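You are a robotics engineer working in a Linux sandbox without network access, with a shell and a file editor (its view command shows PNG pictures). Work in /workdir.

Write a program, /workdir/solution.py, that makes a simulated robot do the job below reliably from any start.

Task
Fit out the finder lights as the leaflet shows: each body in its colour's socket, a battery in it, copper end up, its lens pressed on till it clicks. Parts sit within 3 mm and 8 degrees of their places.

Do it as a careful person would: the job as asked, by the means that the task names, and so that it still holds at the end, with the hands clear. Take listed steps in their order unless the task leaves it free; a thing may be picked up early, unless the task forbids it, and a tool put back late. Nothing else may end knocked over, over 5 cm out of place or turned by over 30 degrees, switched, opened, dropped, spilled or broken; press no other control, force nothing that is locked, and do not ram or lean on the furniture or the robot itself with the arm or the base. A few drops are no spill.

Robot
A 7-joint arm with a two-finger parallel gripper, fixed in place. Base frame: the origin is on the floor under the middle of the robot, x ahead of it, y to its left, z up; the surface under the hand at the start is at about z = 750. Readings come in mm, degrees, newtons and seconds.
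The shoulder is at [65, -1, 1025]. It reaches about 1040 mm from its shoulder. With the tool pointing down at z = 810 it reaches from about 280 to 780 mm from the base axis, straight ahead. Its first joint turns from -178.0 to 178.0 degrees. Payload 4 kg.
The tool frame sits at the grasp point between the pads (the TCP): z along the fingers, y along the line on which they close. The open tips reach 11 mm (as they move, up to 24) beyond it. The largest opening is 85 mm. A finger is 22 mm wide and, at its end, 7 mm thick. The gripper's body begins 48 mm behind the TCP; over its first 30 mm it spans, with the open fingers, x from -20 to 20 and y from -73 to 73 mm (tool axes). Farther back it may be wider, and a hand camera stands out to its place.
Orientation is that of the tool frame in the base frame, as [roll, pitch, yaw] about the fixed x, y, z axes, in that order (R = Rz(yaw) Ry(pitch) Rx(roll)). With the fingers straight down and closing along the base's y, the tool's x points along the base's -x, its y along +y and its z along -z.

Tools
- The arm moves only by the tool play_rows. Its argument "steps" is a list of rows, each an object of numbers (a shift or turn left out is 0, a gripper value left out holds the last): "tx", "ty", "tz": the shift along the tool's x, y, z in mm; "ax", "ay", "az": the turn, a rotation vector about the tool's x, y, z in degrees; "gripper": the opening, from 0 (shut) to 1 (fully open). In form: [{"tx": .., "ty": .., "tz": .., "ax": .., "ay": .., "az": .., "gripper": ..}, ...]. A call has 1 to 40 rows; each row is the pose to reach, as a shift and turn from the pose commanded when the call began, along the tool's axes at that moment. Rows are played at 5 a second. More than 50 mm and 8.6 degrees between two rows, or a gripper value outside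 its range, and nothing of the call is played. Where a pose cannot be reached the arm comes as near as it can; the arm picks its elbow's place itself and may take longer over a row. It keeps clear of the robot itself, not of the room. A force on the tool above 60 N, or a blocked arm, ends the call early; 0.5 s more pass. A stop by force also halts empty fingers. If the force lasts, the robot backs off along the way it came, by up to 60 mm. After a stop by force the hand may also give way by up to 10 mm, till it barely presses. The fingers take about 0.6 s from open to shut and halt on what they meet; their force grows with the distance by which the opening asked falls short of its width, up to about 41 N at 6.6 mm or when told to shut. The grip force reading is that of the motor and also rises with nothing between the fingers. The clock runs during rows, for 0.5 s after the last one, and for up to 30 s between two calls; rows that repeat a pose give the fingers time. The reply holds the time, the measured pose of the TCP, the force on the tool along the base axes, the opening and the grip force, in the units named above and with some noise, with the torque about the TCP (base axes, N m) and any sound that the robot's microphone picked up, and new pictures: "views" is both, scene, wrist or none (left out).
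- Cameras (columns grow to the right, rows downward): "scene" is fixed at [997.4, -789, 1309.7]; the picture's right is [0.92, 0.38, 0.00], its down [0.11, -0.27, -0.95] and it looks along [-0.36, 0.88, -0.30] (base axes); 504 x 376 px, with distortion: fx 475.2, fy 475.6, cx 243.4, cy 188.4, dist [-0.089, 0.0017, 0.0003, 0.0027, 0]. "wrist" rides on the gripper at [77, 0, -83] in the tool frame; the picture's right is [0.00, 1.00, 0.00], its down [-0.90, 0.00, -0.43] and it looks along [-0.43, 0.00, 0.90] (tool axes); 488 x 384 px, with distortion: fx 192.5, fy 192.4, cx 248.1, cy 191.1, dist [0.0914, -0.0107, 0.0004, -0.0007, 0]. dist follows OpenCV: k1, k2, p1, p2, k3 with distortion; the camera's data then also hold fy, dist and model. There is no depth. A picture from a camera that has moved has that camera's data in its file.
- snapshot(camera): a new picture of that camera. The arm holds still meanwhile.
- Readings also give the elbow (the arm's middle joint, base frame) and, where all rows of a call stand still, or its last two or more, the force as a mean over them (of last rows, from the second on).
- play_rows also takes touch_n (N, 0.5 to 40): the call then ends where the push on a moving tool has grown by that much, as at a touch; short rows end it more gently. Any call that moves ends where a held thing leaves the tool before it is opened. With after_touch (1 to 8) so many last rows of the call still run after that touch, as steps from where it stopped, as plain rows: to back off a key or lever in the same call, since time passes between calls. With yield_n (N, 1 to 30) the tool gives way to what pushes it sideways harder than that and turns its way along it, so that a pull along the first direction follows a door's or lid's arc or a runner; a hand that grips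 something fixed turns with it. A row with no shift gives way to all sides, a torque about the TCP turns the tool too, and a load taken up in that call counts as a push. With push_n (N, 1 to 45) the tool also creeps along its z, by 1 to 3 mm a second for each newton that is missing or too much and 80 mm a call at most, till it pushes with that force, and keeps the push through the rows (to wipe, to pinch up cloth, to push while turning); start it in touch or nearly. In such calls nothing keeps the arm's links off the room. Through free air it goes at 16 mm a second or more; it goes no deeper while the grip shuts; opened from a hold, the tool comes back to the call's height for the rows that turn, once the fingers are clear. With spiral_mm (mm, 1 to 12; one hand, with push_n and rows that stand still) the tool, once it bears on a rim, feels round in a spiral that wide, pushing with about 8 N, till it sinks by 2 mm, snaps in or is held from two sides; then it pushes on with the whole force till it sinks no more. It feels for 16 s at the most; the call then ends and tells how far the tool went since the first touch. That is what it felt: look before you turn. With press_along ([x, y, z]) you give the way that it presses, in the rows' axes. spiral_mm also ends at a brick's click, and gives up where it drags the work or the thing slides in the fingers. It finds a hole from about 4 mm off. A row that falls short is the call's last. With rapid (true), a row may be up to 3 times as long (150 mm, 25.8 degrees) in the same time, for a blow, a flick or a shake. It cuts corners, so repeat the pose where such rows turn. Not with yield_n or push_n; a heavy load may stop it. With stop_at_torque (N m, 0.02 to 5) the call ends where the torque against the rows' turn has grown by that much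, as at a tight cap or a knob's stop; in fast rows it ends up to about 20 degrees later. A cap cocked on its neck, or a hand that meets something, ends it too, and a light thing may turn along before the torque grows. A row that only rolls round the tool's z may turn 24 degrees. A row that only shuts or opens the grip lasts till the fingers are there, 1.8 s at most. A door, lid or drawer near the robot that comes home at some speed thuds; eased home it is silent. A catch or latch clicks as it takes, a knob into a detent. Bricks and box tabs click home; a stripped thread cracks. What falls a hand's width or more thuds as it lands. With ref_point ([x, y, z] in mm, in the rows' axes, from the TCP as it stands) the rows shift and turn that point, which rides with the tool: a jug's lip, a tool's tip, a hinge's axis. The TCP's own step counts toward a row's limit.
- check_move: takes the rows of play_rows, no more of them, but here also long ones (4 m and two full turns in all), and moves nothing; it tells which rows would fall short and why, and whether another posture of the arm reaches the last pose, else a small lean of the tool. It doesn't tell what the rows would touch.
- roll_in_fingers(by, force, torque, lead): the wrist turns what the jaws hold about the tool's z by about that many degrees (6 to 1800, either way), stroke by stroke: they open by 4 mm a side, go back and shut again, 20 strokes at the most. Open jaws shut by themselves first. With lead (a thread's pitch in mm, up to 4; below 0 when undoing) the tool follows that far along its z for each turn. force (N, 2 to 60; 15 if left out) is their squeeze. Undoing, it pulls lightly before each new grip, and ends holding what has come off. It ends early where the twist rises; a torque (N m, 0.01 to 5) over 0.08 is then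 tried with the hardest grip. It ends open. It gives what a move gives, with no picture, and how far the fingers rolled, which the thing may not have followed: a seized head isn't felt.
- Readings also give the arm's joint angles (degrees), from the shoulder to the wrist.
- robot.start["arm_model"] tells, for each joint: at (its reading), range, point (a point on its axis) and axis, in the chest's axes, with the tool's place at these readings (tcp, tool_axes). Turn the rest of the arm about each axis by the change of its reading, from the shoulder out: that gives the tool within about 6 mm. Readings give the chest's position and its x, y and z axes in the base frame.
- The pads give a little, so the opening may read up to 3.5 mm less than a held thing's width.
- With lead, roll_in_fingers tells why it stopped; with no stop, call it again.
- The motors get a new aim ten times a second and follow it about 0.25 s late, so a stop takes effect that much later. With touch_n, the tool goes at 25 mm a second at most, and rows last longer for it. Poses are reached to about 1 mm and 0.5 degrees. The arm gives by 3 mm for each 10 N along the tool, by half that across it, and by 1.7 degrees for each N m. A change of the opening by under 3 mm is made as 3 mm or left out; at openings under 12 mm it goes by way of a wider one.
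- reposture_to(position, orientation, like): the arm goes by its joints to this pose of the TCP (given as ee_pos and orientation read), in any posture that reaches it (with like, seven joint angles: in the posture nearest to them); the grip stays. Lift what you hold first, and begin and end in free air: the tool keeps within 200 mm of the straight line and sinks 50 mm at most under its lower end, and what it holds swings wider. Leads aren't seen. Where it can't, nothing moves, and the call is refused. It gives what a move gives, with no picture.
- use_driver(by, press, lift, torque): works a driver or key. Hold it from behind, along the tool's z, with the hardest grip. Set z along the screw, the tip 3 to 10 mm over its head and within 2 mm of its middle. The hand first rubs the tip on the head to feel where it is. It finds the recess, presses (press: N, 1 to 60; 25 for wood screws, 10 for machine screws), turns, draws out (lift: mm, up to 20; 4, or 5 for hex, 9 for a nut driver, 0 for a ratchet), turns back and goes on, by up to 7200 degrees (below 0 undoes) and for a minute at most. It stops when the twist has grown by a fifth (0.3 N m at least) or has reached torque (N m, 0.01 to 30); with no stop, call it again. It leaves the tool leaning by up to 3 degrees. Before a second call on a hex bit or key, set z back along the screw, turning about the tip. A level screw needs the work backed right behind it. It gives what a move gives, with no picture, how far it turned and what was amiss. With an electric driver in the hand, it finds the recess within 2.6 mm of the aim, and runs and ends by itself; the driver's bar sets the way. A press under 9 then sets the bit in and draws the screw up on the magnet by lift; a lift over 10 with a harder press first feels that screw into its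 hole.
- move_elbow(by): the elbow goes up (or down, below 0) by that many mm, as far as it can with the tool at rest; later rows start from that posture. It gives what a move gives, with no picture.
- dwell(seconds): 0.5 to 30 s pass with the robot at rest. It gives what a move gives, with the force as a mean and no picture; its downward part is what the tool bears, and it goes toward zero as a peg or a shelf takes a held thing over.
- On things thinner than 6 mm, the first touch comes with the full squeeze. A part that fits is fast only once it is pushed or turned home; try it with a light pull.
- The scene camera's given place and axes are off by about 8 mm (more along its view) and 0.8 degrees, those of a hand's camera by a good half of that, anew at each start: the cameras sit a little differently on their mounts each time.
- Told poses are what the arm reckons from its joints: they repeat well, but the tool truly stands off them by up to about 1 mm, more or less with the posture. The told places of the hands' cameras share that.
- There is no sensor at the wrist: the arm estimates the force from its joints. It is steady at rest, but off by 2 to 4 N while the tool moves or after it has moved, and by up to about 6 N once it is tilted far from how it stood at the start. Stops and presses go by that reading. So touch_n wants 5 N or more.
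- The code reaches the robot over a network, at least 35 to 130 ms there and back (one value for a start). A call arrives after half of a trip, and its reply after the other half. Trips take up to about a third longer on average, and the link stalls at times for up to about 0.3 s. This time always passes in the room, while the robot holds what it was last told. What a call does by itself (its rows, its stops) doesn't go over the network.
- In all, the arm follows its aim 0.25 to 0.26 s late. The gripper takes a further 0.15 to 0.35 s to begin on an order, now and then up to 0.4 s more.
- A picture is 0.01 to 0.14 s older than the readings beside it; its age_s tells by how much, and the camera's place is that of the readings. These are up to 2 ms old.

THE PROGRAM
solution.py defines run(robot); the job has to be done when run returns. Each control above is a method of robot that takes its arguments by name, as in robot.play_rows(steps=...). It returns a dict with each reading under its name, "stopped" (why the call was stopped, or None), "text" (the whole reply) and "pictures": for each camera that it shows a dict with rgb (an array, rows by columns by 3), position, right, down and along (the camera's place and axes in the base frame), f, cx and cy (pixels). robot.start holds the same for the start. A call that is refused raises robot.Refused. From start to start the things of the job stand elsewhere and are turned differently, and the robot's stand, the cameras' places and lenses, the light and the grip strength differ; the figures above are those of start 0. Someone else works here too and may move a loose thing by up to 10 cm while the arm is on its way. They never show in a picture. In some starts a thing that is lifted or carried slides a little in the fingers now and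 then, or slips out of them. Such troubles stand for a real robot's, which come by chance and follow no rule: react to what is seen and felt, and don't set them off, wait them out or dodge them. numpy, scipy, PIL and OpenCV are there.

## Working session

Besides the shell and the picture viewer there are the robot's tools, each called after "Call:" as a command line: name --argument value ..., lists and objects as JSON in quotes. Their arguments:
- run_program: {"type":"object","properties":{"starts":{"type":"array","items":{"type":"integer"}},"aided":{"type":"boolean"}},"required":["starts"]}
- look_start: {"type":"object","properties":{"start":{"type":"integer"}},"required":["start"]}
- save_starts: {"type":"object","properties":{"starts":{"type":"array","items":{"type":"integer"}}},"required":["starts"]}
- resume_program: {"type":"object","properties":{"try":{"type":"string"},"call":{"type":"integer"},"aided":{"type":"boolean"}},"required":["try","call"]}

Start 0 reads:
clock: 0.0
ee_pos: [135.1, 461.0, 1041.5]
orientation: [180.0, 0.0, -179.9]
wrist_force: [0.0, 0.0, 0.0]
torque: [0.0, 0.0, 0.0]
finger_gap: 85.1
finger_force: 0.1
joint angles: [81.7, 22.2, 1.7, 79.4, -0.7, 78.4, 100.1]
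elbow: [87.9, 157.1, 1413.9]
chest position: [-0.1, -0.1, 1024.8]
chest axes: [[1.0, 0.0, 0.0], [0.0, 1.0, 0.0], [0.0, 0.0, 1.0]]
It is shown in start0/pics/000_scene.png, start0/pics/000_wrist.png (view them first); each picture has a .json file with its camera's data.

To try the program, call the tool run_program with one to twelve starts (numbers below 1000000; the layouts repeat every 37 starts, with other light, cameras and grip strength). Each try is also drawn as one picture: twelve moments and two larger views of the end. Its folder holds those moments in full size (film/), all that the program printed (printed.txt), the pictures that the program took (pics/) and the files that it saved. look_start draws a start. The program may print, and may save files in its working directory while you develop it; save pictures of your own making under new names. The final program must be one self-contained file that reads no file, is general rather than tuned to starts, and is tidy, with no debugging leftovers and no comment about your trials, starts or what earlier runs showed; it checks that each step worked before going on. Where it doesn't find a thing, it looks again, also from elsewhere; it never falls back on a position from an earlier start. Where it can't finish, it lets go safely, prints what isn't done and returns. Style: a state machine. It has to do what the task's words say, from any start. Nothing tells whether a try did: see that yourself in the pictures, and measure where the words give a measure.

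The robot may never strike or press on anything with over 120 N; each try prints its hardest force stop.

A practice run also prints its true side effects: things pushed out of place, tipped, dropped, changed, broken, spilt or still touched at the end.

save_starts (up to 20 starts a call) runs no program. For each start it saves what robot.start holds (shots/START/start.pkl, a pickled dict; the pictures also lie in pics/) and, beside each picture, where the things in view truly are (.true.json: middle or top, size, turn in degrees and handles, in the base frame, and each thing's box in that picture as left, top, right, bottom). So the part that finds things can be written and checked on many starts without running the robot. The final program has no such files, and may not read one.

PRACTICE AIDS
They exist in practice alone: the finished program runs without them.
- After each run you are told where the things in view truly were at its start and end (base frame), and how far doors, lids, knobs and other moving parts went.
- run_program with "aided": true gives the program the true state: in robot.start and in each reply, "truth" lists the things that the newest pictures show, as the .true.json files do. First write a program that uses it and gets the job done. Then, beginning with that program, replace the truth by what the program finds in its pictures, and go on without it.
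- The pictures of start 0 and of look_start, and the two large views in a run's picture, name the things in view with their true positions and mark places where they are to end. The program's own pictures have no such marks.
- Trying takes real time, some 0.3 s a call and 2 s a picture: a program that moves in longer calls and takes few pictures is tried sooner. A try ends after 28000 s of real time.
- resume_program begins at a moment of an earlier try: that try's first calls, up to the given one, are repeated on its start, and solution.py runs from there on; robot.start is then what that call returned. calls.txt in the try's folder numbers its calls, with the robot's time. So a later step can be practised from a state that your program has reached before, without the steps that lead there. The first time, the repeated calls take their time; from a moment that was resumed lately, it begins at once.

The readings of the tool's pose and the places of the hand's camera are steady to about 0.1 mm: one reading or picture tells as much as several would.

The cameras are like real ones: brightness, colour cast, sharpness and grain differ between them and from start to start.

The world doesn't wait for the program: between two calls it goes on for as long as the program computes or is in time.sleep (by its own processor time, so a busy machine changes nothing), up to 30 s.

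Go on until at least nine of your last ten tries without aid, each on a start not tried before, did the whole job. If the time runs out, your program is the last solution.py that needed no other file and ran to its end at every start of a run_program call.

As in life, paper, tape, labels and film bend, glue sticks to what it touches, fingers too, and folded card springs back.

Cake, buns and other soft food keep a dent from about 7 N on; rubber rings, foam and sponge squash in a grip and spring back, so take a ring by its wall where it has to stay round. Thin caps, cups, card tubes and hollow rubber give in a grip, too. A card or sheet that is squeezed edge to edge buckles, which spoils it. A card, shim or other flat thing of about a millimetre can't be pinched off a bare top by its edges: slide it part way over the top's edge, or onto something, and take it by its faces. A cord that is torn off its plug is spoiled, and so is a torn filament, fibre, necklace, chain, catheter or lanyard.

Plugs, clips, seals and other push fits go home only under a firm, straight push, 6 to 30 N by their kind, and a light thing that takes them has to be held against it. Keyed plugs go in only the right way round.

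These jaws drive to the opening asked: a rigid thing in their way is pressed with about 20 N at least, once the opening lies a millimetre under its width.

```bash
cd /workdir; ls -laR . | head -50; cat start0/pics/*.json; nproc; free -g; python3 -c "import numpy, scipy, cv2, PIL; print(numpy.__version__, scipy.__version__, cv2.__version__, PIL.__version__)"; python3 --version
```

```text
.:
total 16
drwxr-xr-x  4 agent agent 4096 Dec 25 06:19 .
drwxr-xr-x 22 root  root  4096 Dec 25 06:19 ..
drwxr-xr-x  2 agent agent 4096 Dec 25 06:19 pics
drwxr-xr-x  3 agent agent 4096 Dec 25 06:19 start0

./pics:
total 8
drwxr-xr-x 2 agent agent 4096 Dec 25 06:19 .
drwxr-xr-x 4 agent agent 4096 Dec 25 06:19 ..

./start0:
total 12
drwxr-xr-x 3 agent agent 4096 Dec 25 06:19 .
drwxr-xr-x 4 agent agent 4096 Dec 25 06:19 ..
drwxr-xr-x 2 agent agent 4096 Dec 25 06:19 pics

./start0/pics:
total 540
drwxr-xr-x 2 agent agent   4096 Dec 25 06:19 .
drwxr-xr-x 3 agent agent   4096 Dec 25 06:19 ..
-rw-r--r-- 1 agent agent    272 Jan  1  1970 000_scene.json
-rw-r--r-- 1 agent agent 248272 Jan  1  1970 000_scene.png
-rw-r--r-- 1 agent agent    267 Jan  1  1970 000_wrist.json
-rw-r--r-- 1 agent agent 283308 Jan  1  1970 000_wrist.png
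{"position": [997.4, -789.0, 1309.7], "right": [0.9244, 0.3814, 0.0], "down": [0.1131, -0.2741, -0.955], "along": [-0.3643, 0.8828, -0.2965], "f": 475.2, "cx": 243.4, "cy": 188.4, "fy": 475.6, "dist": [-0.089, 0.0017, 0.0003, 0.0027, 0], "model": "radial", "age_s": 0.077}{"position": [58.9, 461.9, 1124.3], "right": [-0.001, 1.0, 0.0001], "down": [0.903, 0.0009, 0.4298], "along": [0.4298, 0.0005, -0.903], "f": 192.5, "cx": 248.1, "cy": 191.1, "fy": 192.4, "dist": [0.0914, -0.0107, 0.0004, -0.0007, 0], "model": "radial", "age_s": 0.03}2
               total        used        free      shared  buff/cache   available
Mem:               3           0           3           0           0           3
Swap:              0           0           0
2.3.5 1.16.1 4.12.0 12.3.0
Python 3.13.15
```

View /workdir/start0/pics/000_scene.png

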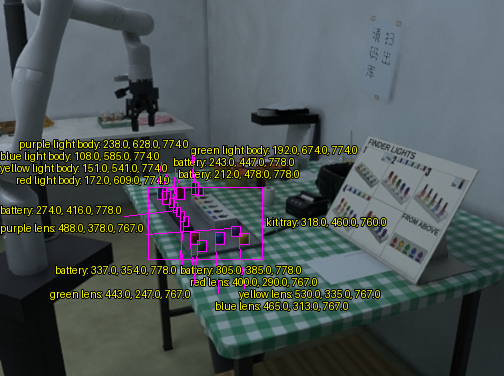

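View /workdir/start0/pics/000_wrist.png

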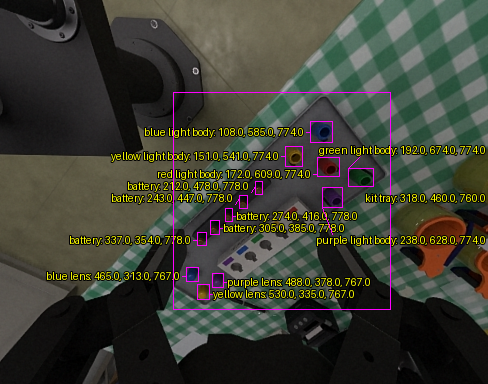

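Call:
save_starts --starts '[0,1,2,3,4,5,6,7,8,9,10,11,12,13,14,15,16,17,18,19]'

```text
shots/0: start.pkl, pics/000_scene.true.json, pics/000_wrist.true.json
shots/1: start.pkl, pics/000_scene.true.json, pics/000_wrist.true.json
shots/2: start.pkl, pics/000_scene.true.json, pics/000_wrist.true.json
shots/3: start.pkl, pics/000_scene.true.json, pics/000_wrist.true.json
shots/4: start.pkl, pics/000_scene.true.json, pics/000_wrist.true.json
shots/5: start.pkl, pics/000_scene.true.json, pics/000_wrist.true.json
shots/6: start.pkl, pics/000_scene.true.json, pics/000_wrist.true.json
shots/7: start.pkl, pics/000_scene.true.json, pics/000_wrist.true.json
shots/8: start.pkl, pics/000_scene.true.json, pics/000_wrist.true.json
shots/9: start.pkl, pics/000_scene.true.json, pics/000_wrist.true.json
shots/10: start.pkl, pics/000_scene.true.json, pics/000_wrist.true.json
shots/11: start.pkl, pics/000_scene.true.json, pics/000_wrist.true.json
shots/12: start.pkl, pics/000_scene.true.json, pics/000_wrist.true.json
shots/13: start.pkl, pics/000_scene.true.json, pics/000_wrist.true.json
shots/14: start.pkl, pics/000_scene.true.json, pics/000_wrist.true.json
shots/15: start.pkl, pics/000_scene.true.json, pics/000_wrist.true.json
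shots/16: start.pkl, pics/000_scene.true.json, pics/000_wrist.true.json
shots/17: start.pkl, pics/000_scene.true.json, pics/000_wrist.true.json
shots/18: start.pkl, pics/000_scene.true.json, pics/000_wrist.true.json
shots/19: start.pkl, pics/000_scene.true.json, pics/000_wrist.true.json
```

Call:
look_start --start 1

```text
clock: 0.0
ee_pos: [400.5, 227.1, 1088.0]
orientation: [179.9, 0.1, -180.0]
wrist_force: [0.0, 0.0, 0.0]
torque: [0.0, 0.0, 0.0]
finger_gap: 85.3
finger_force: 0.1
joint angles: [14.0, 15.1, -26.2, 82.8, 6.7, 83.5, 139.8]
elbow: [164.9, 19.9, 1431.9]
chest position: [-0.1, 0.0, 1024.8]
chest axes: [[1.0, -0.0002, 0.0], [0.0002, 1.0, 0.0], [0.0, 0.0, 1.0]]
pictures: runs/002_start1/pics/000_scene.png, runs/002_start1/pics/000_wrist.png
```

```bash
cd /workdir; ls -R shots/0 runs; cat shots/0/pics/000_scene.true.json; echo; cat shots/0/pics/000_wrist.true.json; python3 -c "
import pickle
d=pickle.load(open('shots/0/start.pkl','rb'))
for k,v in d.items():
    if k=='pictures':
        for c,p in v.items():
            print(c,{a:(b if a!='rgb' else b.shape) for a,b in p.items()})
    else: print(k,':',v)
"
```

```text
runs:
002_start1

runs/002_start1:
pics

runs/002_start1/pics:
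000_scene.json
000_scene.png
000_wrist.json
000_wrist.png

shots/0:
pics
start.pkl

shots/0/pics:
000_scene.json
000_scene.png
000_scene.true.json
000_wrist.json
000_wrist.png
000_wrist.true.json
{"time_s": 0.0, "things": [{"name": "red light body", "centre": [172.0, 609.0, 774.0], "size": [25.0, 30.0, 41.0], "yaw": -10.0, "tilt": 0, "foot_top_z": [754.0, 795.0], "box": [176, 187, 184, 199]}, {"name": "battery", "centre": [212.0, 478.0, 778.0], "size": [14.0, 14.0, 43.0], "yaw": 45.0, "tilt": 0, "foot_top_z": [756.0, 799.0], "box": [169, 198, 174, 207]}, {"name": "yellow light body", "centre": [151.0, 541.0, 774.0], "size": [25.0, 30.0, 41.0], "yaw": -95.0, "tilt": 0, "foot_top_z": [754.0, 795.0], "box": [162, 191, 170, 204]}, {"name": "battery", "centre": [243.0, 447.0, 778.0], "size": [14.0, 14.0, 43.0], "yaw": 45.0, "tilt": 0, "foot_top_z": [756.0, 799.0], "box": [173, 202, 177, 212]}, {"name": "green light body", "centre": [192.0, 674.0, 774.0], "size": [25.0, 30.0, 41.0], "yaw": 35.0, "tilt": 0, "foot_top_z": [754.0, 795.0], "box": [191, 182, 198, 194]}, {"name": "battery", "centre": [274.0, 416.0, 778.0], "size": [14.0, 14.0, 43.0], "yaw": 45.0, "tilt": 0, "foot_top_z": [756.0, 799.0], "box": [176, 207, 180, 216]}, {"name": "blue light body", "centre": [108.0, 585.0, 774.0], "size": [25.0, 30.0, 41.0], "yaw": -65.0, "tilt": 0, "foot_top_z": [754.0, 795.0], "box": [157, 187, 166, 199]}, {"name": "battery", "centre": [305.0, 385.0, 778.0], "size": [14.0, 14.0, 43.0], "yaw": 45.0, "tilt": 0, "foot_top_z": [756.0, 799.0], "box": [180, 211, 184, 221]}, {"name": "purple light body", "centre": [238.0, 628.0, 774.0], "size": [25.0, 30.0, 41.0], "yaw": -120.0, "tilt": 0, "foot_top_z": [754.0, 795.0], "box": [195, 187, 203, 195]}, {"name": "battery", "centre": [337.0, 354.0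, 778.0], "size": [14.0, 14.0, 43.0], "yaw": 45.0, "tilt": 0, "foot_top_z": [756.0, 799.0], "box": [183, 216, 188, 226]}, {"name": "red lens", "centre": [400.0, 290.0, 767.0], "size": [26.0, 26.0, 26.0], "yaw": 45.0, "tilt": 0, "foot_top_z": [754.0, 780.0], "box": [190, 232, 199, 244]}, {"name": "yellow lens", "centre": [530.0, 335.0, 767.0], "size": [26.0, 26.0, 26.0], "yaw": 45.0, "tilt": 0, "foot_top_z": [754.0, 780.0], "box": [239, 233, 249, 244]}, {"name": "green lens", "centre": [443.0, 247.0, 767.0], "size": [26.0, 26.0, 26.0], "yaw": 45.0, "tilt": 0, "foot_top_z": [754.0, 780.0], "box": [197, 240, 206, 251]}, {"name": "blue lens", "centre": [465.0, 313.0, 767.0], "size": [26.0, 26.0, 26.0], "yaw": 45.0, "tilt": 0, "foot_top_z": [754.0, 780.0], "box": [215, 232, 224, 244]}, {"name": "purple lens", "centre": [488.0, 378.0, 767.0], "size": [26.0, 26.0, 26.0], "yaw": 45.0, "tilt": 0, "foot_top_z": [754.0, 780.0], "box": [231, 226, 240, 236]}, {"name": "kit tray", "centre": [318.0, 460.0, 760.0], "size": [560.0, 210.0, 21.0], "yaw": -45.0, "tilt": 0, "foot_top_z": [750.0, 771.0], "box": [148, 187, 262, 259]}]}
{"time_s": 0.0, "things": [{"name": "red light body", "centre": [172.0, 609.0, 774.0], "size": [25.0, 30.0, 41.0], "yaw": -10.0, "tilt": 0, "foot_top_z": [754.0, 795.0], "box": [317, 157, 339, 176]}, {"name": "battery", "centre": [212.0, 478.0, 778.0], "size": [14.0, 14.0, 43.0], "yaw": 45.0, "tilt": 0, "foot_top_z": [756.0, 799.0], "box": [255, 181, 262, 194]}, {"name": "yellow light body", "centre": [151.0, 541.0, 774.0], "size": [25.0, 30.0, 41.0], "yaw": -95.0, "tilt": 0, "foot_top_z": [754.0, 795.0], "box": [285, 146, 302, 166]}, {"name": "battery", "centre": [243.0, 447.0, 778.0], "size": [14.0, 14.0, 43.0], "yaw": 45.0, "tilt": 0, "foot_top_z": [756.0, 799.0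], "box": [239, 195, 247, 208]}, {"name": "green light body", "centre": [192.0, 674.0, 774.0], "size": [25.0, 30.0, 41.0], "yaw": 35.0, "tilt": 0, "foot_top_z": [754.0, 795.0], "box": [348, 168, 373, 186]}, {"name": "battery", "centre": [274.0, 416.0, 778.0], "size": [14.0, 14.0, 43.0], "yaw": 45.0, "tilt": 0, "foot_top_z": [756.0, 799.0], "box": [225, 208, 232, 221]}, {"name": "blue light body", "centre": [108.0, 585.0, 774.0], "size": [25.0, 30.0, 41.0], "yaw": -65.0, "tilt": 0, "foot_top_z": [754.0, 795.0], "box": [310, 121, 332, 142]}, {"name": "battery", "centre": [305.0, 385.0, 778.0], "size": [14.0, 14.0, 43.0], "yaw": 45.0, "tilt": 0, "foot_top_z": [756.0, 799.0], "box": [210, 220, 219, 234]}, {"name": "purple light body", "centre": [238.0, 628.0, 774.0], "size": [25.0, 30.0, 41.0], "yaw": -120.0, "tilt": 0, "foot_top_z": [754.0, 795.0], "box": [322, 187, 342, 207]}, {"name": "battery", "centre": [337.0, 354.0, 778.0], "size": [14.0, 14.0, 43.0], "yaw": 45.0, "tilt": 0, "foot_top_z": [756.0, 799.0], "box": [197, 232, 206, 245]}, {"name": "red lens", "centre": [400.0, 290.0, 767.0], "size": [26.0, 26.0, 26.0], "yaw": 45.0, "tilt": 0, "foot_top_z": [754.0, 780.0]}, {"name": "yellow lens", "centre": [530.0, 335.0, 767.0], "size": [26.0, 26.0, 26.0], "yaw": 45.0, "tilt": 0, "foot_top_z": [754.0, 780.0], "box": [197, 284, 209, 299]}, {"name": "green lens", "centre": [443.0, 247.0, 767.0], "size": [26.0, 26.0, 26.0], "yaw": 45.0, "tilt": 0, "foot_top_z": [754.0, 780.0]}, {"name": "blue lens", "centre": [465.0, 313.0, 767.0], "size": [26.0, 26.0, 26.0], "yaw": 45.0, "tilt": 0, "foot_top_z": [754.0, 780.0], "box": [186, 267, 198, 281]}, {"name": "purple lens", "centre": [488.0, 378.0, 767.0], "size": [26.0, 26.0, 26.0], "yaw": 45.0, "tilt": 0, "foot_top_z": [754.0, 780.0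], "box": [212, 273, 223, 287]}, {"name": "kit tray", "centre": [318.0, 460.0, 760.0], "size": [560.0, 210.0, 21.0], "yaw": -45.0, "tilt": 0, "foot_top_z": [750.0, 771.0], "box": [173, 92, 390, 309]}]}stopped : None
text : clock: 0.0
ee_pos: [135.1, 461.0, 1041.5]
orientation: [180.0, 0.0, -179.9]
wrist_force: [0.0, 0.0, 0.0]
torque: [0.0, 0.0, 0.0]
finger_gap: 85.1
finger_force: 0.1
joint angles: [81.7, 22.2, 1.7, 79.4, -0.7, 78.4, 100.1]
elbow: [87.9, 157.1, 1413.9]
chest position: [-0.1, -0.1, 1024.8]
chest axes: [[1.0, 0.0, 0.0], [0.0, 1.0, 0.0], [0.0, 0.0, 1.0]]
clock : 0.0
ee_pos : [135.1, 461.0, 1041.5]
orientation : [180.0, 0.0, -179.9]
wrist_force : [0.0, 0.0, 0.0]
torque : [0.0, 0.0, 0.0]
finger_gap : 85.1
finger_force : 0.1
joint angles : [81.7, 22.2, 1.7, 79.4, -0.7, 78.4, 100.1]
elbow : [87.9, 157.1, 1413.9]
chest position : [-0.1, -0.1, 1024.8]
chest axes : [[1.0, 0.0, 0.0], [0.0, 1.0, 0.0], [0.0, 0.0, 1.0]]
scene {'position': array([ 997.4, -789. , 1309.7]), 'right': array([0.9244, 0.3814, 0.    ]), 'down': array([ 0.1131, -0.2741, -0.955 ]), 'along': array([-0.3643,  0.8828, -0.2965]), 'f': 475.2, 'cx': 243.4, 'cy': 188.4, 'fy': 475.6, 'dist': array([-0.089 ,  0.0017,  0.0003,  0.0027,  0.    ]), 'model': 'radial', 'age_s': 0.077, 'rgb': (376, 504, 3)}
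wrist {'position': array([  58.9,  461.9, 1124.3]), 'right': array([-1.e-03,  1.e+00,  1.e-04]), 'down': array([9.030e-01, 9.000e-04, 4.298e-01]), 'along': array([ 4.298e-01,  5.000e-04, -9.030e-01]), 'f': 192.5, 'cx': 248.1, 'cy': 191.1, 'fy': 192.4, 'dist': array([ 0.0914, -0.0107,  0.0004, -0.0007,  0.    ]), 'model': 'radial', 'age_s': 0.03, 'rgb': (384, 488, 3)}
arm_model : {'at': [81.67, 22.19, 1.7, 79.42, -0.68, 78.39, 100.09], 'range': [[-175.0, 175.0], [-126.0, 126.0], [-175.0, 175.0], [2.0, 145.0], [-175.0, 175.0], [-117.0, 117.0], [-175.0, 175.0]], 'point': [[60.0, 0.0, -128.4], [65.3, -0.8, 0.0], [83.1, 76.9, 194.8], [88.4, 156.6, 389.5], [117.7, 358.8, 347.5], [135.6, 461.0, 326.2], [135.3, 461.1, 158.8]], 'axis': [[0.0, 0.0, 1.0], [-0.9895, 0.1449, 0.0], [-0.0547, -0.3737, -0.9259], [-0.985, 0.1719, -0.0112], [-0.1706, -0.9646, 0.2011], [-0.9847, 0.1743, 0.0005], [0.0004, -0.0003, 1.0]], 'slides': [False, False, False, False, False, False, False], 'tcp': [135.2, 461.1, 16.7], 'tool_axes': [[-1.0, -0.0009, 0.0004], [-0.0009, 1.0, 0.0003], [-0.0004, 0.0003, -1.0]]}
```

View /workdir/runs/002_start1/pics/000_scene.png

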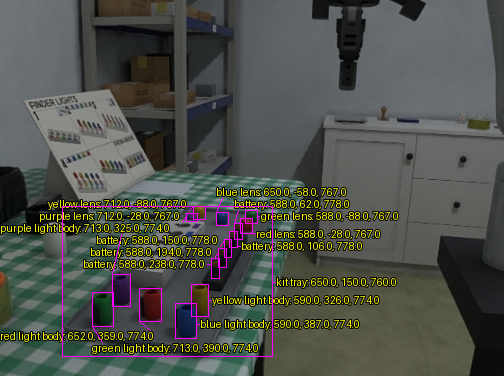

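```bash
cd /workdir; mkdir -p v; cat > mont.py <<'E'
import sys, cv2, numpy as np
def mont(files, out, cols=4, scale=1.0):
    ims=[cv2.imread(f) for f in files]
    h=max(i.shape[0] for i in ims); w=max(i.shape[1] for i in ims)
    rows=(len(ims)+cols-1)//cols
    M=np.zeros((rows*h,cols*w,3),np.uint8)
    for k,i in enumerate(ims):
        M[(k//cols)*h:(k//cols)*h+i.shape[0],(k%cols)*w:(k%cols)*w+i.shape[1]]=i
    if scale!=1: M=cv2.resize(M,None,fx=scale,fy=scale,interpolation=cv2.INTER_CUBIC)
    cv2.imwrite(out,M)
if __name__=='__main__':
    mont(sys.argv[4:],sys.argv[1],int(sys.argv[2]),float(sys.argv[3]))
E
python3 mont.py v/s.png 4 1 $(for i in 0 1 2 3 4 5 6 7 8 9 10 11; do echo shots/$i/pics/000_scene.png; done)
python3 mont.py v/w.png 4 1 $(for i in 0 1 2 3 4 5 6 7 8 9 10 11; do echo shots/$i/pics/000_wrist.png; done)
```

```text
(no output)
```

View /workdir/v/s.png

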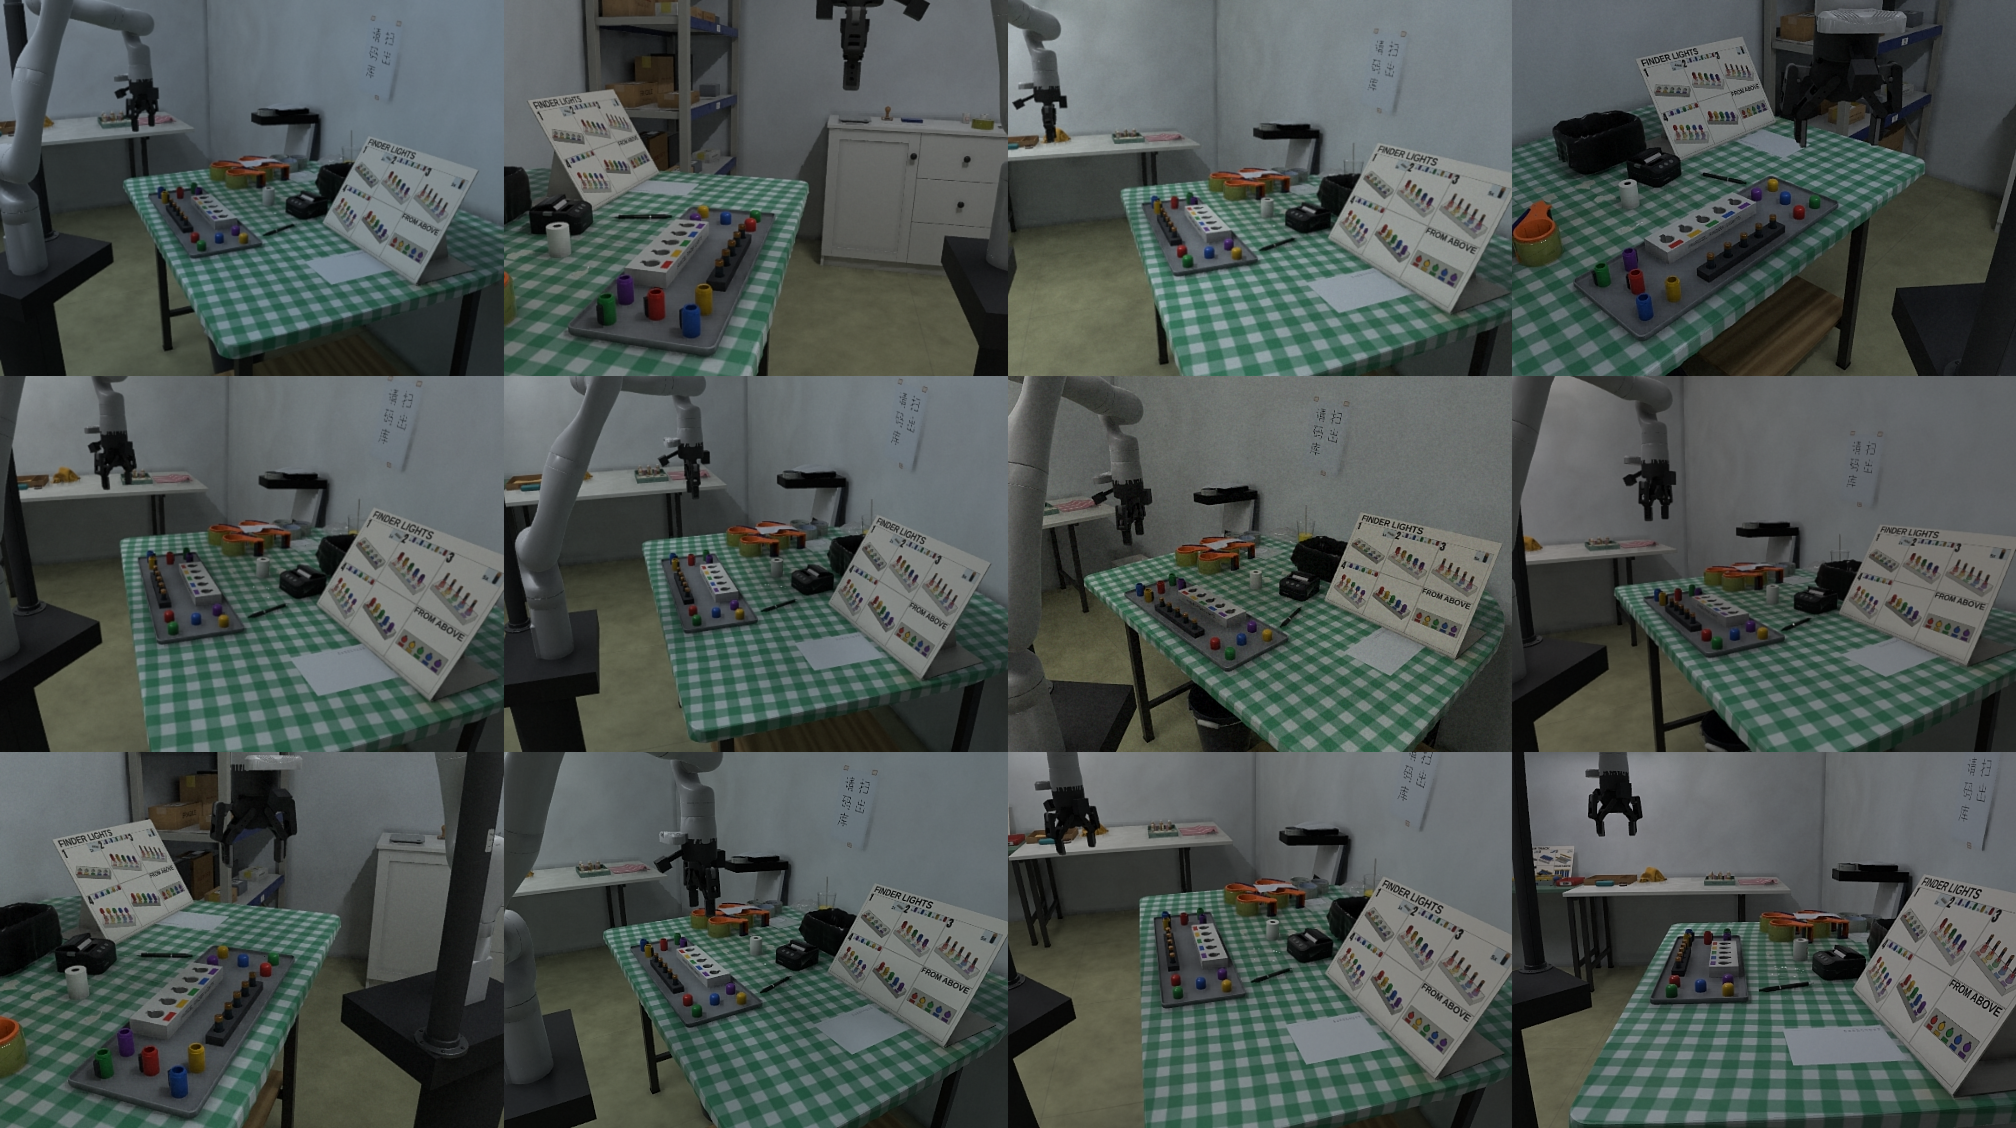

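View /workdir/v/w.png

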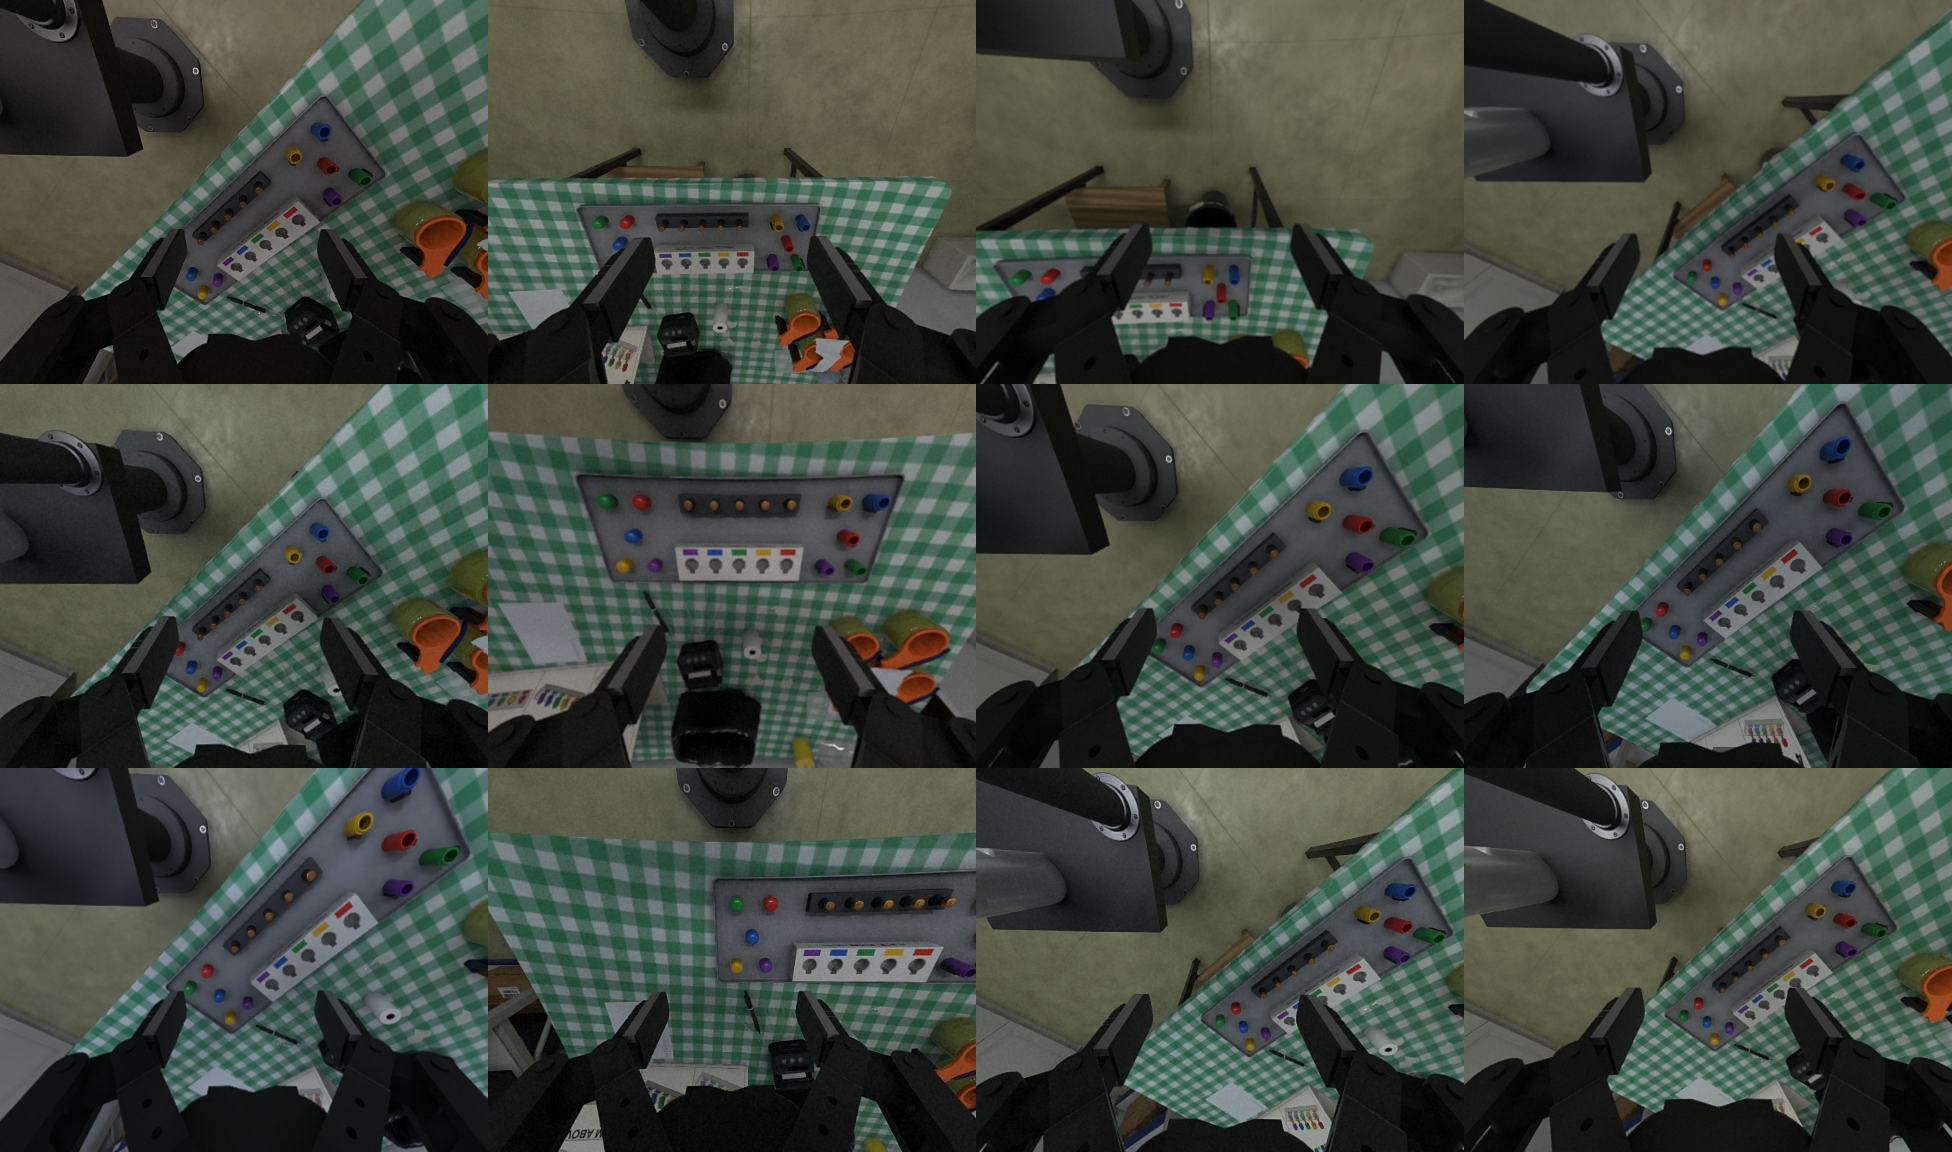

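Call:
save_starts --starts '[20,21,22,23,24,25,26,27,28,29,30,31,32,33,34,35,36]'

```text
shots/20: start.pkl, pics/000_scene.true.json, pics/000_wrist.true.json
shots/21: start.pkl, pics/000_scene.true.json, pics/000_wrist.true.json
shots/22: start.pkl, pics/000_scene.true.json, pics/000_wrist.true.json
shots/23: start.pkl, pics/000_scene.true.json, pics/000_wrist.true.json
shots/24: start.pkl, pics/000_scene.true.json, pics/000_wrist.true.json
shots/25: start.pkl, pics/000_scene.true.json, pics/000_wrist.true.json
shots/26: start.pkl, pics/000_scene.true.json, pics/000_wrist.true.json
shots/27: start.pkl, pics/000_scene.true.json, pics/000_wrist.true.json
shots/28: start.pkl, pics/000_scene.true.json, pics/000_wrist.true.json
shots/29: start.pkl, pics/000_scene.true.json, pics/000_wrist.true.json
shots/30: start.pkl, pics/000_scene.true.json, pics/000_wrist.true.json
shots/31: start.pkl, pics/000_scene.true.json, pics/000_wrist.true.json
shots/32: start.pkl, pics/000_scene.true.json, pics/000_wrist.true.json
shots/33: start.pkl, pics/000_scene.true.json, pics/000_wrist.true.json
shots/34: start.pkl, pics/000_scene.true.json, pics/000_wrist.true.json
shots/35: start.pkl, pics/000_scene.true.json, pics/000_wrist.true.json
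shots/36: start.pkl, pics/000_scene.true.json, pics/000_wrist.true.json
```

```bash
cd /workdir; cat > tab.py <<'E'
import json, pickle, numpy as np, sys
for s in range(37):
    th={}
    for c in ('scene','wrist'):
        for t in json.load(open(f'shots/{s}/pics/000_{c}.true.json'))['things']:
            th[(t['name'],tuple(t['centre']))]=t
    th=list(th.values())
    d=pickle.load(open(f'shots/{s}/start.pkl','rb'))
    tray=[t for t in th if t['name']=='kit tray'][0]
    a=np.radians(tray['yaw']); R=np.array([[np.cos(a),-np.sin(a)],[np.sin(a),np.cos(a)]])
    print(s,'tray',tray['centre'],tray['yaw'],tray['size'],'ee',d['ee_pos'],d['orientation'],'sh',np.round(d['arm_model']['point'][1]),d['chest position'], 'J',d['joint angles'], d['pictures']['wrist']['f'],d['pictures']['wrist']['rgb'].shape)
    o=''
    for t in sorted(th,key=lambda t:(t['name'].split()[-1],t['name'])):
        if t is tray: continue
        p=R.T@(np.array(t['centre'][:2])-tray['centre'][:2])
        o+=f" {t['name'][:1]+t['name'].split()[-1][:2]}({p[0]:.0f},{p[1]:.0f}"+(f",{(t['yaw']-tray['yaw']+180)%360-180:.0f})" if 'body' in t['name'] else ')')
    print('   ',o)
E
python3 tab.py
```

```text
0 tray [318.0, 460.0, 760.0] -45.0 [560.0, 210.0, 21.0] ee [135.1, 461.0, 1041.5] [180.0, 0.0, -179.9] sh [65. -1.  0.] [-0.1, -0.1, 1024.8] J [81.7, 22.2, 1.7, 79.4, -0.7, 78.4, 100.1] 192.5 (384, 488, 3)
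     bba(-88,-62) bba(-44,-62) bba(-0,-62) bba(44,-62) bba(88,-62) bbo(-237,-60,-20) gbo(-240,62,80) pbo(-175,62,-75) rbo(-209,2,35) ybo(-175,-61,-50) ble(208,-0) gle(239,-62) ple(178,62) rle(178,-62) yle(238,62)
1 tray [650.0, 150.0, 760.0] -90.0 [560.0, 210.0, 21.0] ee [400.5, 227.1, 1088.0] [179.9, 0.1, -180.0] sh [61. -5.  0.] [-0.1, 0.0, 1024.8] J [14.0, 15.1, -26.2, 82.8, 6.7, 83.5, 139.8] 192.5 (384, 488, 3)
     bba(-88,-62) bba(-44,-62) bba(-0,-62) bba(44,-62) bba(88,-62) bbo(-237,-60,-20) gbo(-240,63,80) pbo(-175,63,-75) rbo(-209,2,35) ybo(-176,-60,-50) ble(208,-0) gle(238,-62) ple(178,62) rle(178,-62) yle(238,62)Traceback (most recent call last):
  File "/workdir/tab.py", line 9, in <module>
    tray=[t for t in th if t['name']=='kit tray'][0]
         ~~~~~~~~~~~~~~~~~~~~~~~~~~~~~~~~~~~~~~~~^^^
IndexError: list index out of range
```

```bash
cd /workdir; python3 - <<'E'
import re
s=open('tab.py').read()
s=s.replace("tray=[t for t in th if t['name']=='kit tray'][0]","""tray=[t for t in th if t['name']=='kit tray']
    if not tray:
        print(s,'no tray',[ (t['name'],t['centre'],t['yaw']) for t in th], d['ee_pos']); continue
    tray=tray[0]""")
open('tab.py','w').write(s)
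E
python3 tab.py
```

```text
0 tray [318.0, 460.0, 760.0] -45.0 [560.0, 210.0, 21.0] ee [135.1, 461.0, 1041.5] [180.0, 0.0, -179.9] sh [65. -1.  0.] [-0.1, -0.1, 1024.8] J [81.7, 22.2, 1.7, 79.4, -0.7, 78.4, 100.1] 192.5 (384, 488, 3)
     bba(-88,-62) bba(-44,-62) bba(-0,-62) bba(44,-62) bba(88,-62) bbo(-237,-60,-20) gbo(-240,62,80) pbo(-175,62,-75) rbo(-209,2,35) ybo(-175,-61,-50) ble(208,-0) gle(239,-62) ple(178,62) rle(178,-62) yle(238,62)
1 tray [650.0, 150.0, 760.0] -90.0 [560.0, 210.0, 21.0] ee [400.5, 227.1, 1088.0] [179.9, 0.1, -180.0] sh [61. -5.  0.] [-0.1, 0.0, 1024.8] J [14.0, 15.1, -26.2, 82.8, 6.7, 83.5, 139.8] 192.5 (384, 488, 3)
     bba(-88,-62) bba(-44,-62) bba(-0,-62) bba(44,-62) bba(88,-62) bbo(-237,-60,-20) gbo(-240,63,80) pbo(-175,63,-75) rbo(-209,2,35) ybo(-176,-60,-50) ble(208,-0) gle(238,-62) ple(178,62) rle(178,-62) yle(238,62)
2 no tray [('red light body', [652.0, 359.0, 774.0], -55.0), ('battery', [588.0, 238.0, 778.0], 0.0), ('yellow light body', [590.0, 326.0, 774.0], -140.0), ('battery', [588.0, 194.0, 778.0], 0.0), ('green light body', [713.0, 390.0, 774.0], -10.0), ('battery', [588.0, 150.0, 778.0], 0.0), ('blue light body', [590.0, 387.0, 774.0], -110.0), ('battery', [588.0, 106.0, 778.0], 0.0), ('purple light body', [713.0, 325.0, 774.0], -165.0), ('battery', [588.0, 62.0, 778.0], 0.0), ('red lens', [588.0, -28.0, 767.0], 0.0), ('yellow lens', [712.0, -88.0, 767.0], 0.0), ('green lens', [588.0, -88.0, 767.0], 0.0), ('blue lens', [650.0, -58.0, 767.0], 0.0), ('purple lens', [712.0, -28.0, 767.0], 0.0)] [285.8, 360.5, 1020.2]
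3 tray [318.0, 530.0, 760.0] -45.0 [560.0, 210.0, 21.0] ee [69.5, 370.0, 1076.1] [180.0, 0.0, 180.0] sh [65. -0.  0.] [-0.0, 0.1, 1024.8] J [87.4, 8.3, -1.1, 91.9, 0.1, 79.8, 91.5] 192.5 (384, 488, 3)
     bba(-88,-62) bba(-45,-62) bba(-0,-62) bba(44,-62) bba(88,-62) bbo(-238,-59,-20) gbo(-241,63,80) pbo(-176,63,-75) rbo(-209,3,35) ybo(-176,-60,-50) ble(208,-0) gle(238,-62) ple(178,62) rle(177,-62) yle(238,62)
4 tray [247.0, 460.0, 760.0] -45.0 [560.0, 210.0, 21.0] ee [34.9, 458.3, 1043.8] [-180.0, 0.0, -180.0] sh [65.  0.  0.] [0.1, -0.2, 1024.9] J [92.0, 21.1, -1.4, 80.6, 0.5, 78.3, 86.6] 192.5 (384, 488, 3)
     bba(-88,-62) bba(-44,-62) bba(-0,-62) bba(45,-62) bba(88,-62) bbo(-237,-60,-20) gbo(-240,62,80) pbo(-175,62,-75) rbo(-209,2,35) ybo(-175,-61,-50) ble(208,-0) gle(238,-62) ple(178,62) rle(178,-62) yle(238,62)
5 no tray [('red light body', [502.0, 459.0, 774.0], -55.0), ('battery', [438.0, 338.0, 778.0], 0.0), ('yellow light body', [440.0, 426.0, 774.0], -140.0), ('battery', [438.0, 294.0, 778.0], 0.0), ('green light body', [563.0, 490.0, 774.0], -10.0), ('battery', [438.0, 250.0, 778.0], 0.0), ('blue light body', [440.0, 487.0, 774.0], -110.0), ('battery', [438.0, 206.0, 778.0], 0.0), ('purple light body', [563.0, 425.0, 774.0], -165.0), ('battery', [438.0, 162.0, 778.0], 0.0), ('red lens', [438.0, 72.0, 767.0], 0.0), ('yellow lens', [562.0, 12.0, 767.0], 0.0), ('green lens', [438.0, 12.0, 767.0], 0.0), ('blue lens', [500.0, 42.0, 767.0], 0.0), ('purple lens', [562.0, 72.0, 767.0], 0.0), ('charging dock', [552.0, 250.0, 769.0], -90.0)] [484.3, 246.1, 1071.7]
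6 tray [247.0, 530.0, 760.0] -45.0 [560.0, 210.0, 21.0] ee [110.2, 469.8, 1014.6] [-180.0, 0.0, -179.9] sh [65. -1.  0.] [0.0, 0.1, 1024.8] J [82.6, 23.9, -1.7, 81.9, 0.7, 74.2, 95.7] 192.5 (384, 488, 3)
     bba(-88,-62) bba(-45,-62) bba(-1,-62) bba(45,-62) bba(88,-62) bbo(-238,-59,-20) gbo(-241,63,80) pbo(-176,63,-75) rbo(-209,3,35) ybo(-176,-60,-50) ble(208,-0) gle(238,-62) ple(178,62) rle(177,-62) yle(238,62)
7 tray [318.0, 460.0, 760.0] -45.0 [560.0, 210.0, 21.0] ee [216.3, 405.7, 1048.5] [180.0, 0.0, -179.9] sh [65. -2.  0.] [0.2, -0.2, 1024.7] J [66.6, 17.8, -3.0, 84.7, 0.9, 77.6, 110.4] 192.5 (384, 488, 3)
     bba(-88,-62) bba(-44,-62) bba(-0,-62) bba(44,-62) bba(88,-62) bbo(-237,-60,-20) gbo(-240,62,80) pbo(-175,62,-75) rbo(-209,1,35) ybo(-175,-61,-50) ble(208,-0) gle(238,-62) ple(178,62) rle(178,-62) yle(238,62)
8 tray [212.0, 495.0, 760.0] -45.0 [560.0, 210.0, 21.0] ee [169.5, 415.4, 1039.2] [-180.0, 0.0, 180.0] sh [65. -1.  0.] [-0.1, -0.0, 1024.7] J [74.5, 17.3, -0.7, 86.9, 0.2, 75.7, 104.8] 192.5 (384, 488, 3)
     bba(-88,-62) bba(-44,-62) bba(-0,-62) bba(44,-62) bba(88,-62) bbo(-237,-60,-20) gbo(-240,62,80) pbo(-175,62,-75) rbo(-210,2,35) ybo(-176,-60,-50) ble(208,-0) gle(238,-62) ple(178,62) rle(178,-62) yle(238,62)
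9 no tray [('red light body', [502.0, 459.0, 774.0], -55.0), ('battery', [438.0, 338.0, 778.0], 0.0), ('yellow light body', [440.0, 426.0, 774.0], -140.0), ('battery', [438.0, 294.0, 778.0], 0.0), ('green light body', [563.0, 490.0, 774.0], -10.0), ('battery', [438.0, 250.0, 778.0], 0.0), ('blue light body', [440.0, 487.0, 774.0], -110.0), ('battery', [438.0, 206.0, 778.0], 0.0), ('purple light body', [563.0, 425.0, 774.0], -165.0), ('battery', [438.0, 162.0, 778.0], 0.0), ('red lens', [438.0, 72.0, 767.0], 0.0), ('yellow lens', [562.0, 12.0, 767.0], 0.0), ('green lens', [438.0, 12.0, 767.0], 0.0), ('blue lens', [500.0, 42.0, 767.0], 0.0), ('purple lens', [562.0, 72.0, 767.0], 0.0), ('ballpoint pen', [704.0, 52.0, 755.0], -73.0)] [459.2, 8.0, 1025.7]
10 tray [283.0, 566.0, 760.0] -45.0 [560.0, 210.0, 21.0] ee [96.1, 363.8, 1094.7] [-179.9, 0.0, 180.0] sh [65. -1.  0.] [-0.0, 0.1, 1024.9] J [82.7, 7.4, -1.6, 89.5, 0.2, 83.1, 95.7] 192.5 (384, 488, 3)
     bba(-88,-62) bba(-44,-62) bba(-0,-62) bba(44,-62) bba(88,-62) bbo(-237,-60,-20) gbo(-240,62,80) pbo(-175,62,-75) rbo(-209,1,35) ybo(-177,-61,-50) ble(208,-0) gle(238,-62) ple(177,62) rle(178,-62) yle(238,62)
11 tray [283.0, 495.0, 760.0] -45.0 [560.0, 210.0, 21.0] ee [99.5, 363.7, 1105.7] [-179.9, 0.0, 180.0] sh [65. -1.  0.] [0.0, -0.1, 1024.8] J [82.1, 7.3, -1.7, 87.6, 0.3, 85.2, 96.1] 192.5 (384, 488, 3)
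     bba(-88,-62) bba(-44,-62) bba(-0,-62) bba(44,-62) bba(88,-62) bbo(-238,-59,-20) gbo(-240,62,80) pbo(-176,63,-75) rbo(-210,2,35) ybo(-177,-61,-50) ble(208,-0) gle(238,-62) ple(177,62) rle(178,-62) yle(238,62)
12 no tray [('red light body', [136.0, 574.0, 774.0], -10.0), ('battery', [177.0, 443.0, 778.0], 45.0), ('yellow light body', [115.0, 506.0, 774.0], -95.0), ('battery', [208.0, 412.0, 778.0], 45.0), ('green light body', [157.0, 639.0, 774.0], 35.0), ('battery', [239.0, 381.0, 778.0], 45.0), ('blue light body', [73.0, 550.0, 774.0], -65.0), ('battery', [270.0, 349.0, 778.0], 45.0), ('purple light body', [203.0, 593.0, 774.0], -120.0), ('battery', [301.0, 318.0, 778.0], 45.0), ('red lens', [365.0, 255.0, 767.0], 45.0), ('yellow lens', [495.0, 300.0, 767.0], 45.0), ('green lens', [407.0, 212.0, 767.0], 45.0), ('blue lens', [430.0, 277.0, 767.0], 45.0), ('purple lens', [452.0, 342.0, 767.0], 45.0), ('charging dock', [319.0, 461.0, 769.0], -45.0)] [371.9, 270.2, 1079.5]
13 no tray [('red light body', [171.0, 680.0, 774.0], -10.0), ('battery', [212.0, 549.0, 778.0], 45.0), ('yellow light body', [151.0, 612.0, 774.0], -95.0), ('battery', [243.0, 518.0, 778.0], 45.0), ('green light body', [192.0, 745.0, 774.0], 35.0), ('battery', [274.0, 487.0, 778.0], 45.0), ('blue light body', [108.0, 656.0, 774.0], -65.0), ('battery', [305.0, 455.0, 778.0], 45.0), ('purple light body', [238.0, 699.0, 774.0], -120.0), ('battery', [336.0, 424.0, 778.0], 45.0), ('red lens', [400.0, 361.0, 767.0], 45.0), ('yellow lens', [530.0, 406.0, 767.0], 45.0), ('green lens', [443.0, 318.0, 767.0], 45.0), ('blue lens', [465.0, 383.0, 767.0], 45.0), ('purple lens', [488.0, 449.0, 767.0], 45.0)] [420.5, 186.8, 1039.7]
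14 no tray [('red light body', [101.0, 609.0, 774.0], -10.0), ('battery', [141.0, 478.0, 778.0], 45.0), ('yellow light body', [80.0, 541.0, 774.0], -95.0), ('battery', [173.0, 447.0, 778.0], 45.0), ('green light body', [122.0, 674.0, 774.0], 35.0), ('battery', [204.0, 416.0, 778.0], 45.0), ('blue light body', [38.0, 585.0, 774.0], -65.0), ('battery', [235.0, 385.0, 778.0], 45.0), ('purple light body', [168.0, 628.0, 774.0], -120.0), ('battery', [266.0, 354.0, 778.0], 45.0), ('red lens', [330.0, 290.0, 767.0], 45.0), ('yellow lens', [460.0, 335.0, 767.0], 45.0), ('green lens', [372.0, 247.0, 767.0], 45.0), ('blue lens', [395.0, 313.0, 767.0], 45.0), ('purple lens', [417.0, 378.0, 767.0], 45.0), ('ballpoint pen', [532.0, 463.0, 755.0], -28.0)] [404.9, 203.3, 1092.2]
15 tray [283.0, 495.0, 760.0] -45.0 [560.0, 210.0, 21.0] ee [112.9, 445.6, 1033.0] [179.9, 0.2, -179.9] sh [65. -1.  0.] [-0.0, 0.2, 1024.8] J [81.4, 20.0, -2.5, 84.3, 1.1, 75.5, 96.0] 192.5 (384, 488, 3)
     bba(-88,-62) bba(-44,-62) bba(-0,-62) bba(44,-62) bba(88,-62) bbo(-238,-59,-20) gbo(-240,62,80) pbo(-176,63,-75) rbo(-210,2,35) ybo(-177,-61,-50) ble(208,-0) gle(238,-62) ple(177,62) rle(178,-62) yle(238,62)
16 tray [283.0, 495.0, 760.0] -45.0 [560.0, 210.0, 21.0] ee [163.2, 429.9, 1081.5] [180.0, 0.0, -180.0] sh [65. -1.  0.] [-0.1, 0.0, 1024.9] J [77.4, 17.9, 1.6, 78.3, -0.5, 83.8, 104.2] 192.5 (384, 488, 3)
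     bba(-88,-62) bba(-44,-62) bba(-0,-62) bba(44,-62) bba(88,-62) bbo(-238,-59,-20) gbo(-240,62,80) pbo(-176,63,-75) rbo(-210,2,35) ybo(-177,-61,-50) ble(208,-0) gle(238,-62) ple(177,62) rle(178,-62) yle(238,62)
17 no tray [('red light body', [242.0, 680.0, 774.0], -10.0), ('battery', [283.0, 549.0, 778.0], 45.0), ('yellow light body', [222.0, 612.0, 774.0], -95.0), ('battery', [314.0, 518.0, 778.0], 45.0), ('green light body', [263.0, 745.0, 774.0], 35.0), ('battery', [345.0, 486.0, 778.0], 45.0), ('blue light body', [179.0, 656.0, 774.0], -65.0), ('battery', [376.0, 455.0, 778.0], 45.0), ('purple light body', [309.0, 699.0, 774.0], -120.0), ('battery', [407.0, 424.0, 778.0], 45.0), ('red lens', [471.0, 361.0, 767.0], 45.0), ('yellow lens', [601.0, 406.0, 767.0], 45.0), ('green lens', [513.0, 318.0, 767.0], 45.0), ('blue lens', [536.0, 383.0, 767.0], 45.0), ('purple lens', [559.0, 448.0, 767.0], 45.0)] [451.5, 88.0, 1108.7]
18 tray [650.0, 150.0, 760.0] -90.0 [560.0, 210.0, 21.0] ee [468.7, 46.0, 1107.7] [179.9, 0.1, -180.0] sh [57. -4.  0.] [0.1, -0.2, 1024.7] J [-39.4, 31.9, -80.9, 78.3, 31.6, 95.1, 143.2] 192.5 (384, 488, 3)
     bba(-88,-62) bba(-44,-62) bba(-0,-62) bba(44,-62) bba(88,-62) bbo(-237,-60,-20) gbo(-240,62,80) pbo(-176,63,-75) rbo(-209,2,35) ybo(-176,-60,-50) ble(208,-0) gle(238,-62) ple(178,62) rle(178,-62) yle(238,62)
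19 tray [389.0, 530.0, 760.0] -45.0 [560.0, 210.0, 21.0] ee [343.8, 265.3, 1016.5] [180.0, 0.0, 180.0] sh [63. -4.  0.] [-0.0, 0.1, 1024.6] J [36.8, 13.2, -7.6, 97.2, 1.8, 69.8, 135.2] 192.5 (384, 488, 3)
     bba(-88,-62) bba(-45,-62) bba(-0,-62) bba(44,-62) bba(88,-62) bbo(-238,-59,-20) gbo(-241,63,80) pbo(-176,63,-75) rbo(-210,2,35) ybo(-176,-60,-50) ble(208,-0) gle(238,-62) ple(178,62) rle(177,-62) yle(238,62)Traceback (most recent call last):
  File "/workdir/tab.py", line 11, in <module>
    print(s,'no tray',[ (t['name'],t['centre'],t['yaw']) for t in th], d['ee_pos']); continue
                                               ~^^^^^^^
KeyError: 'yaw'
```

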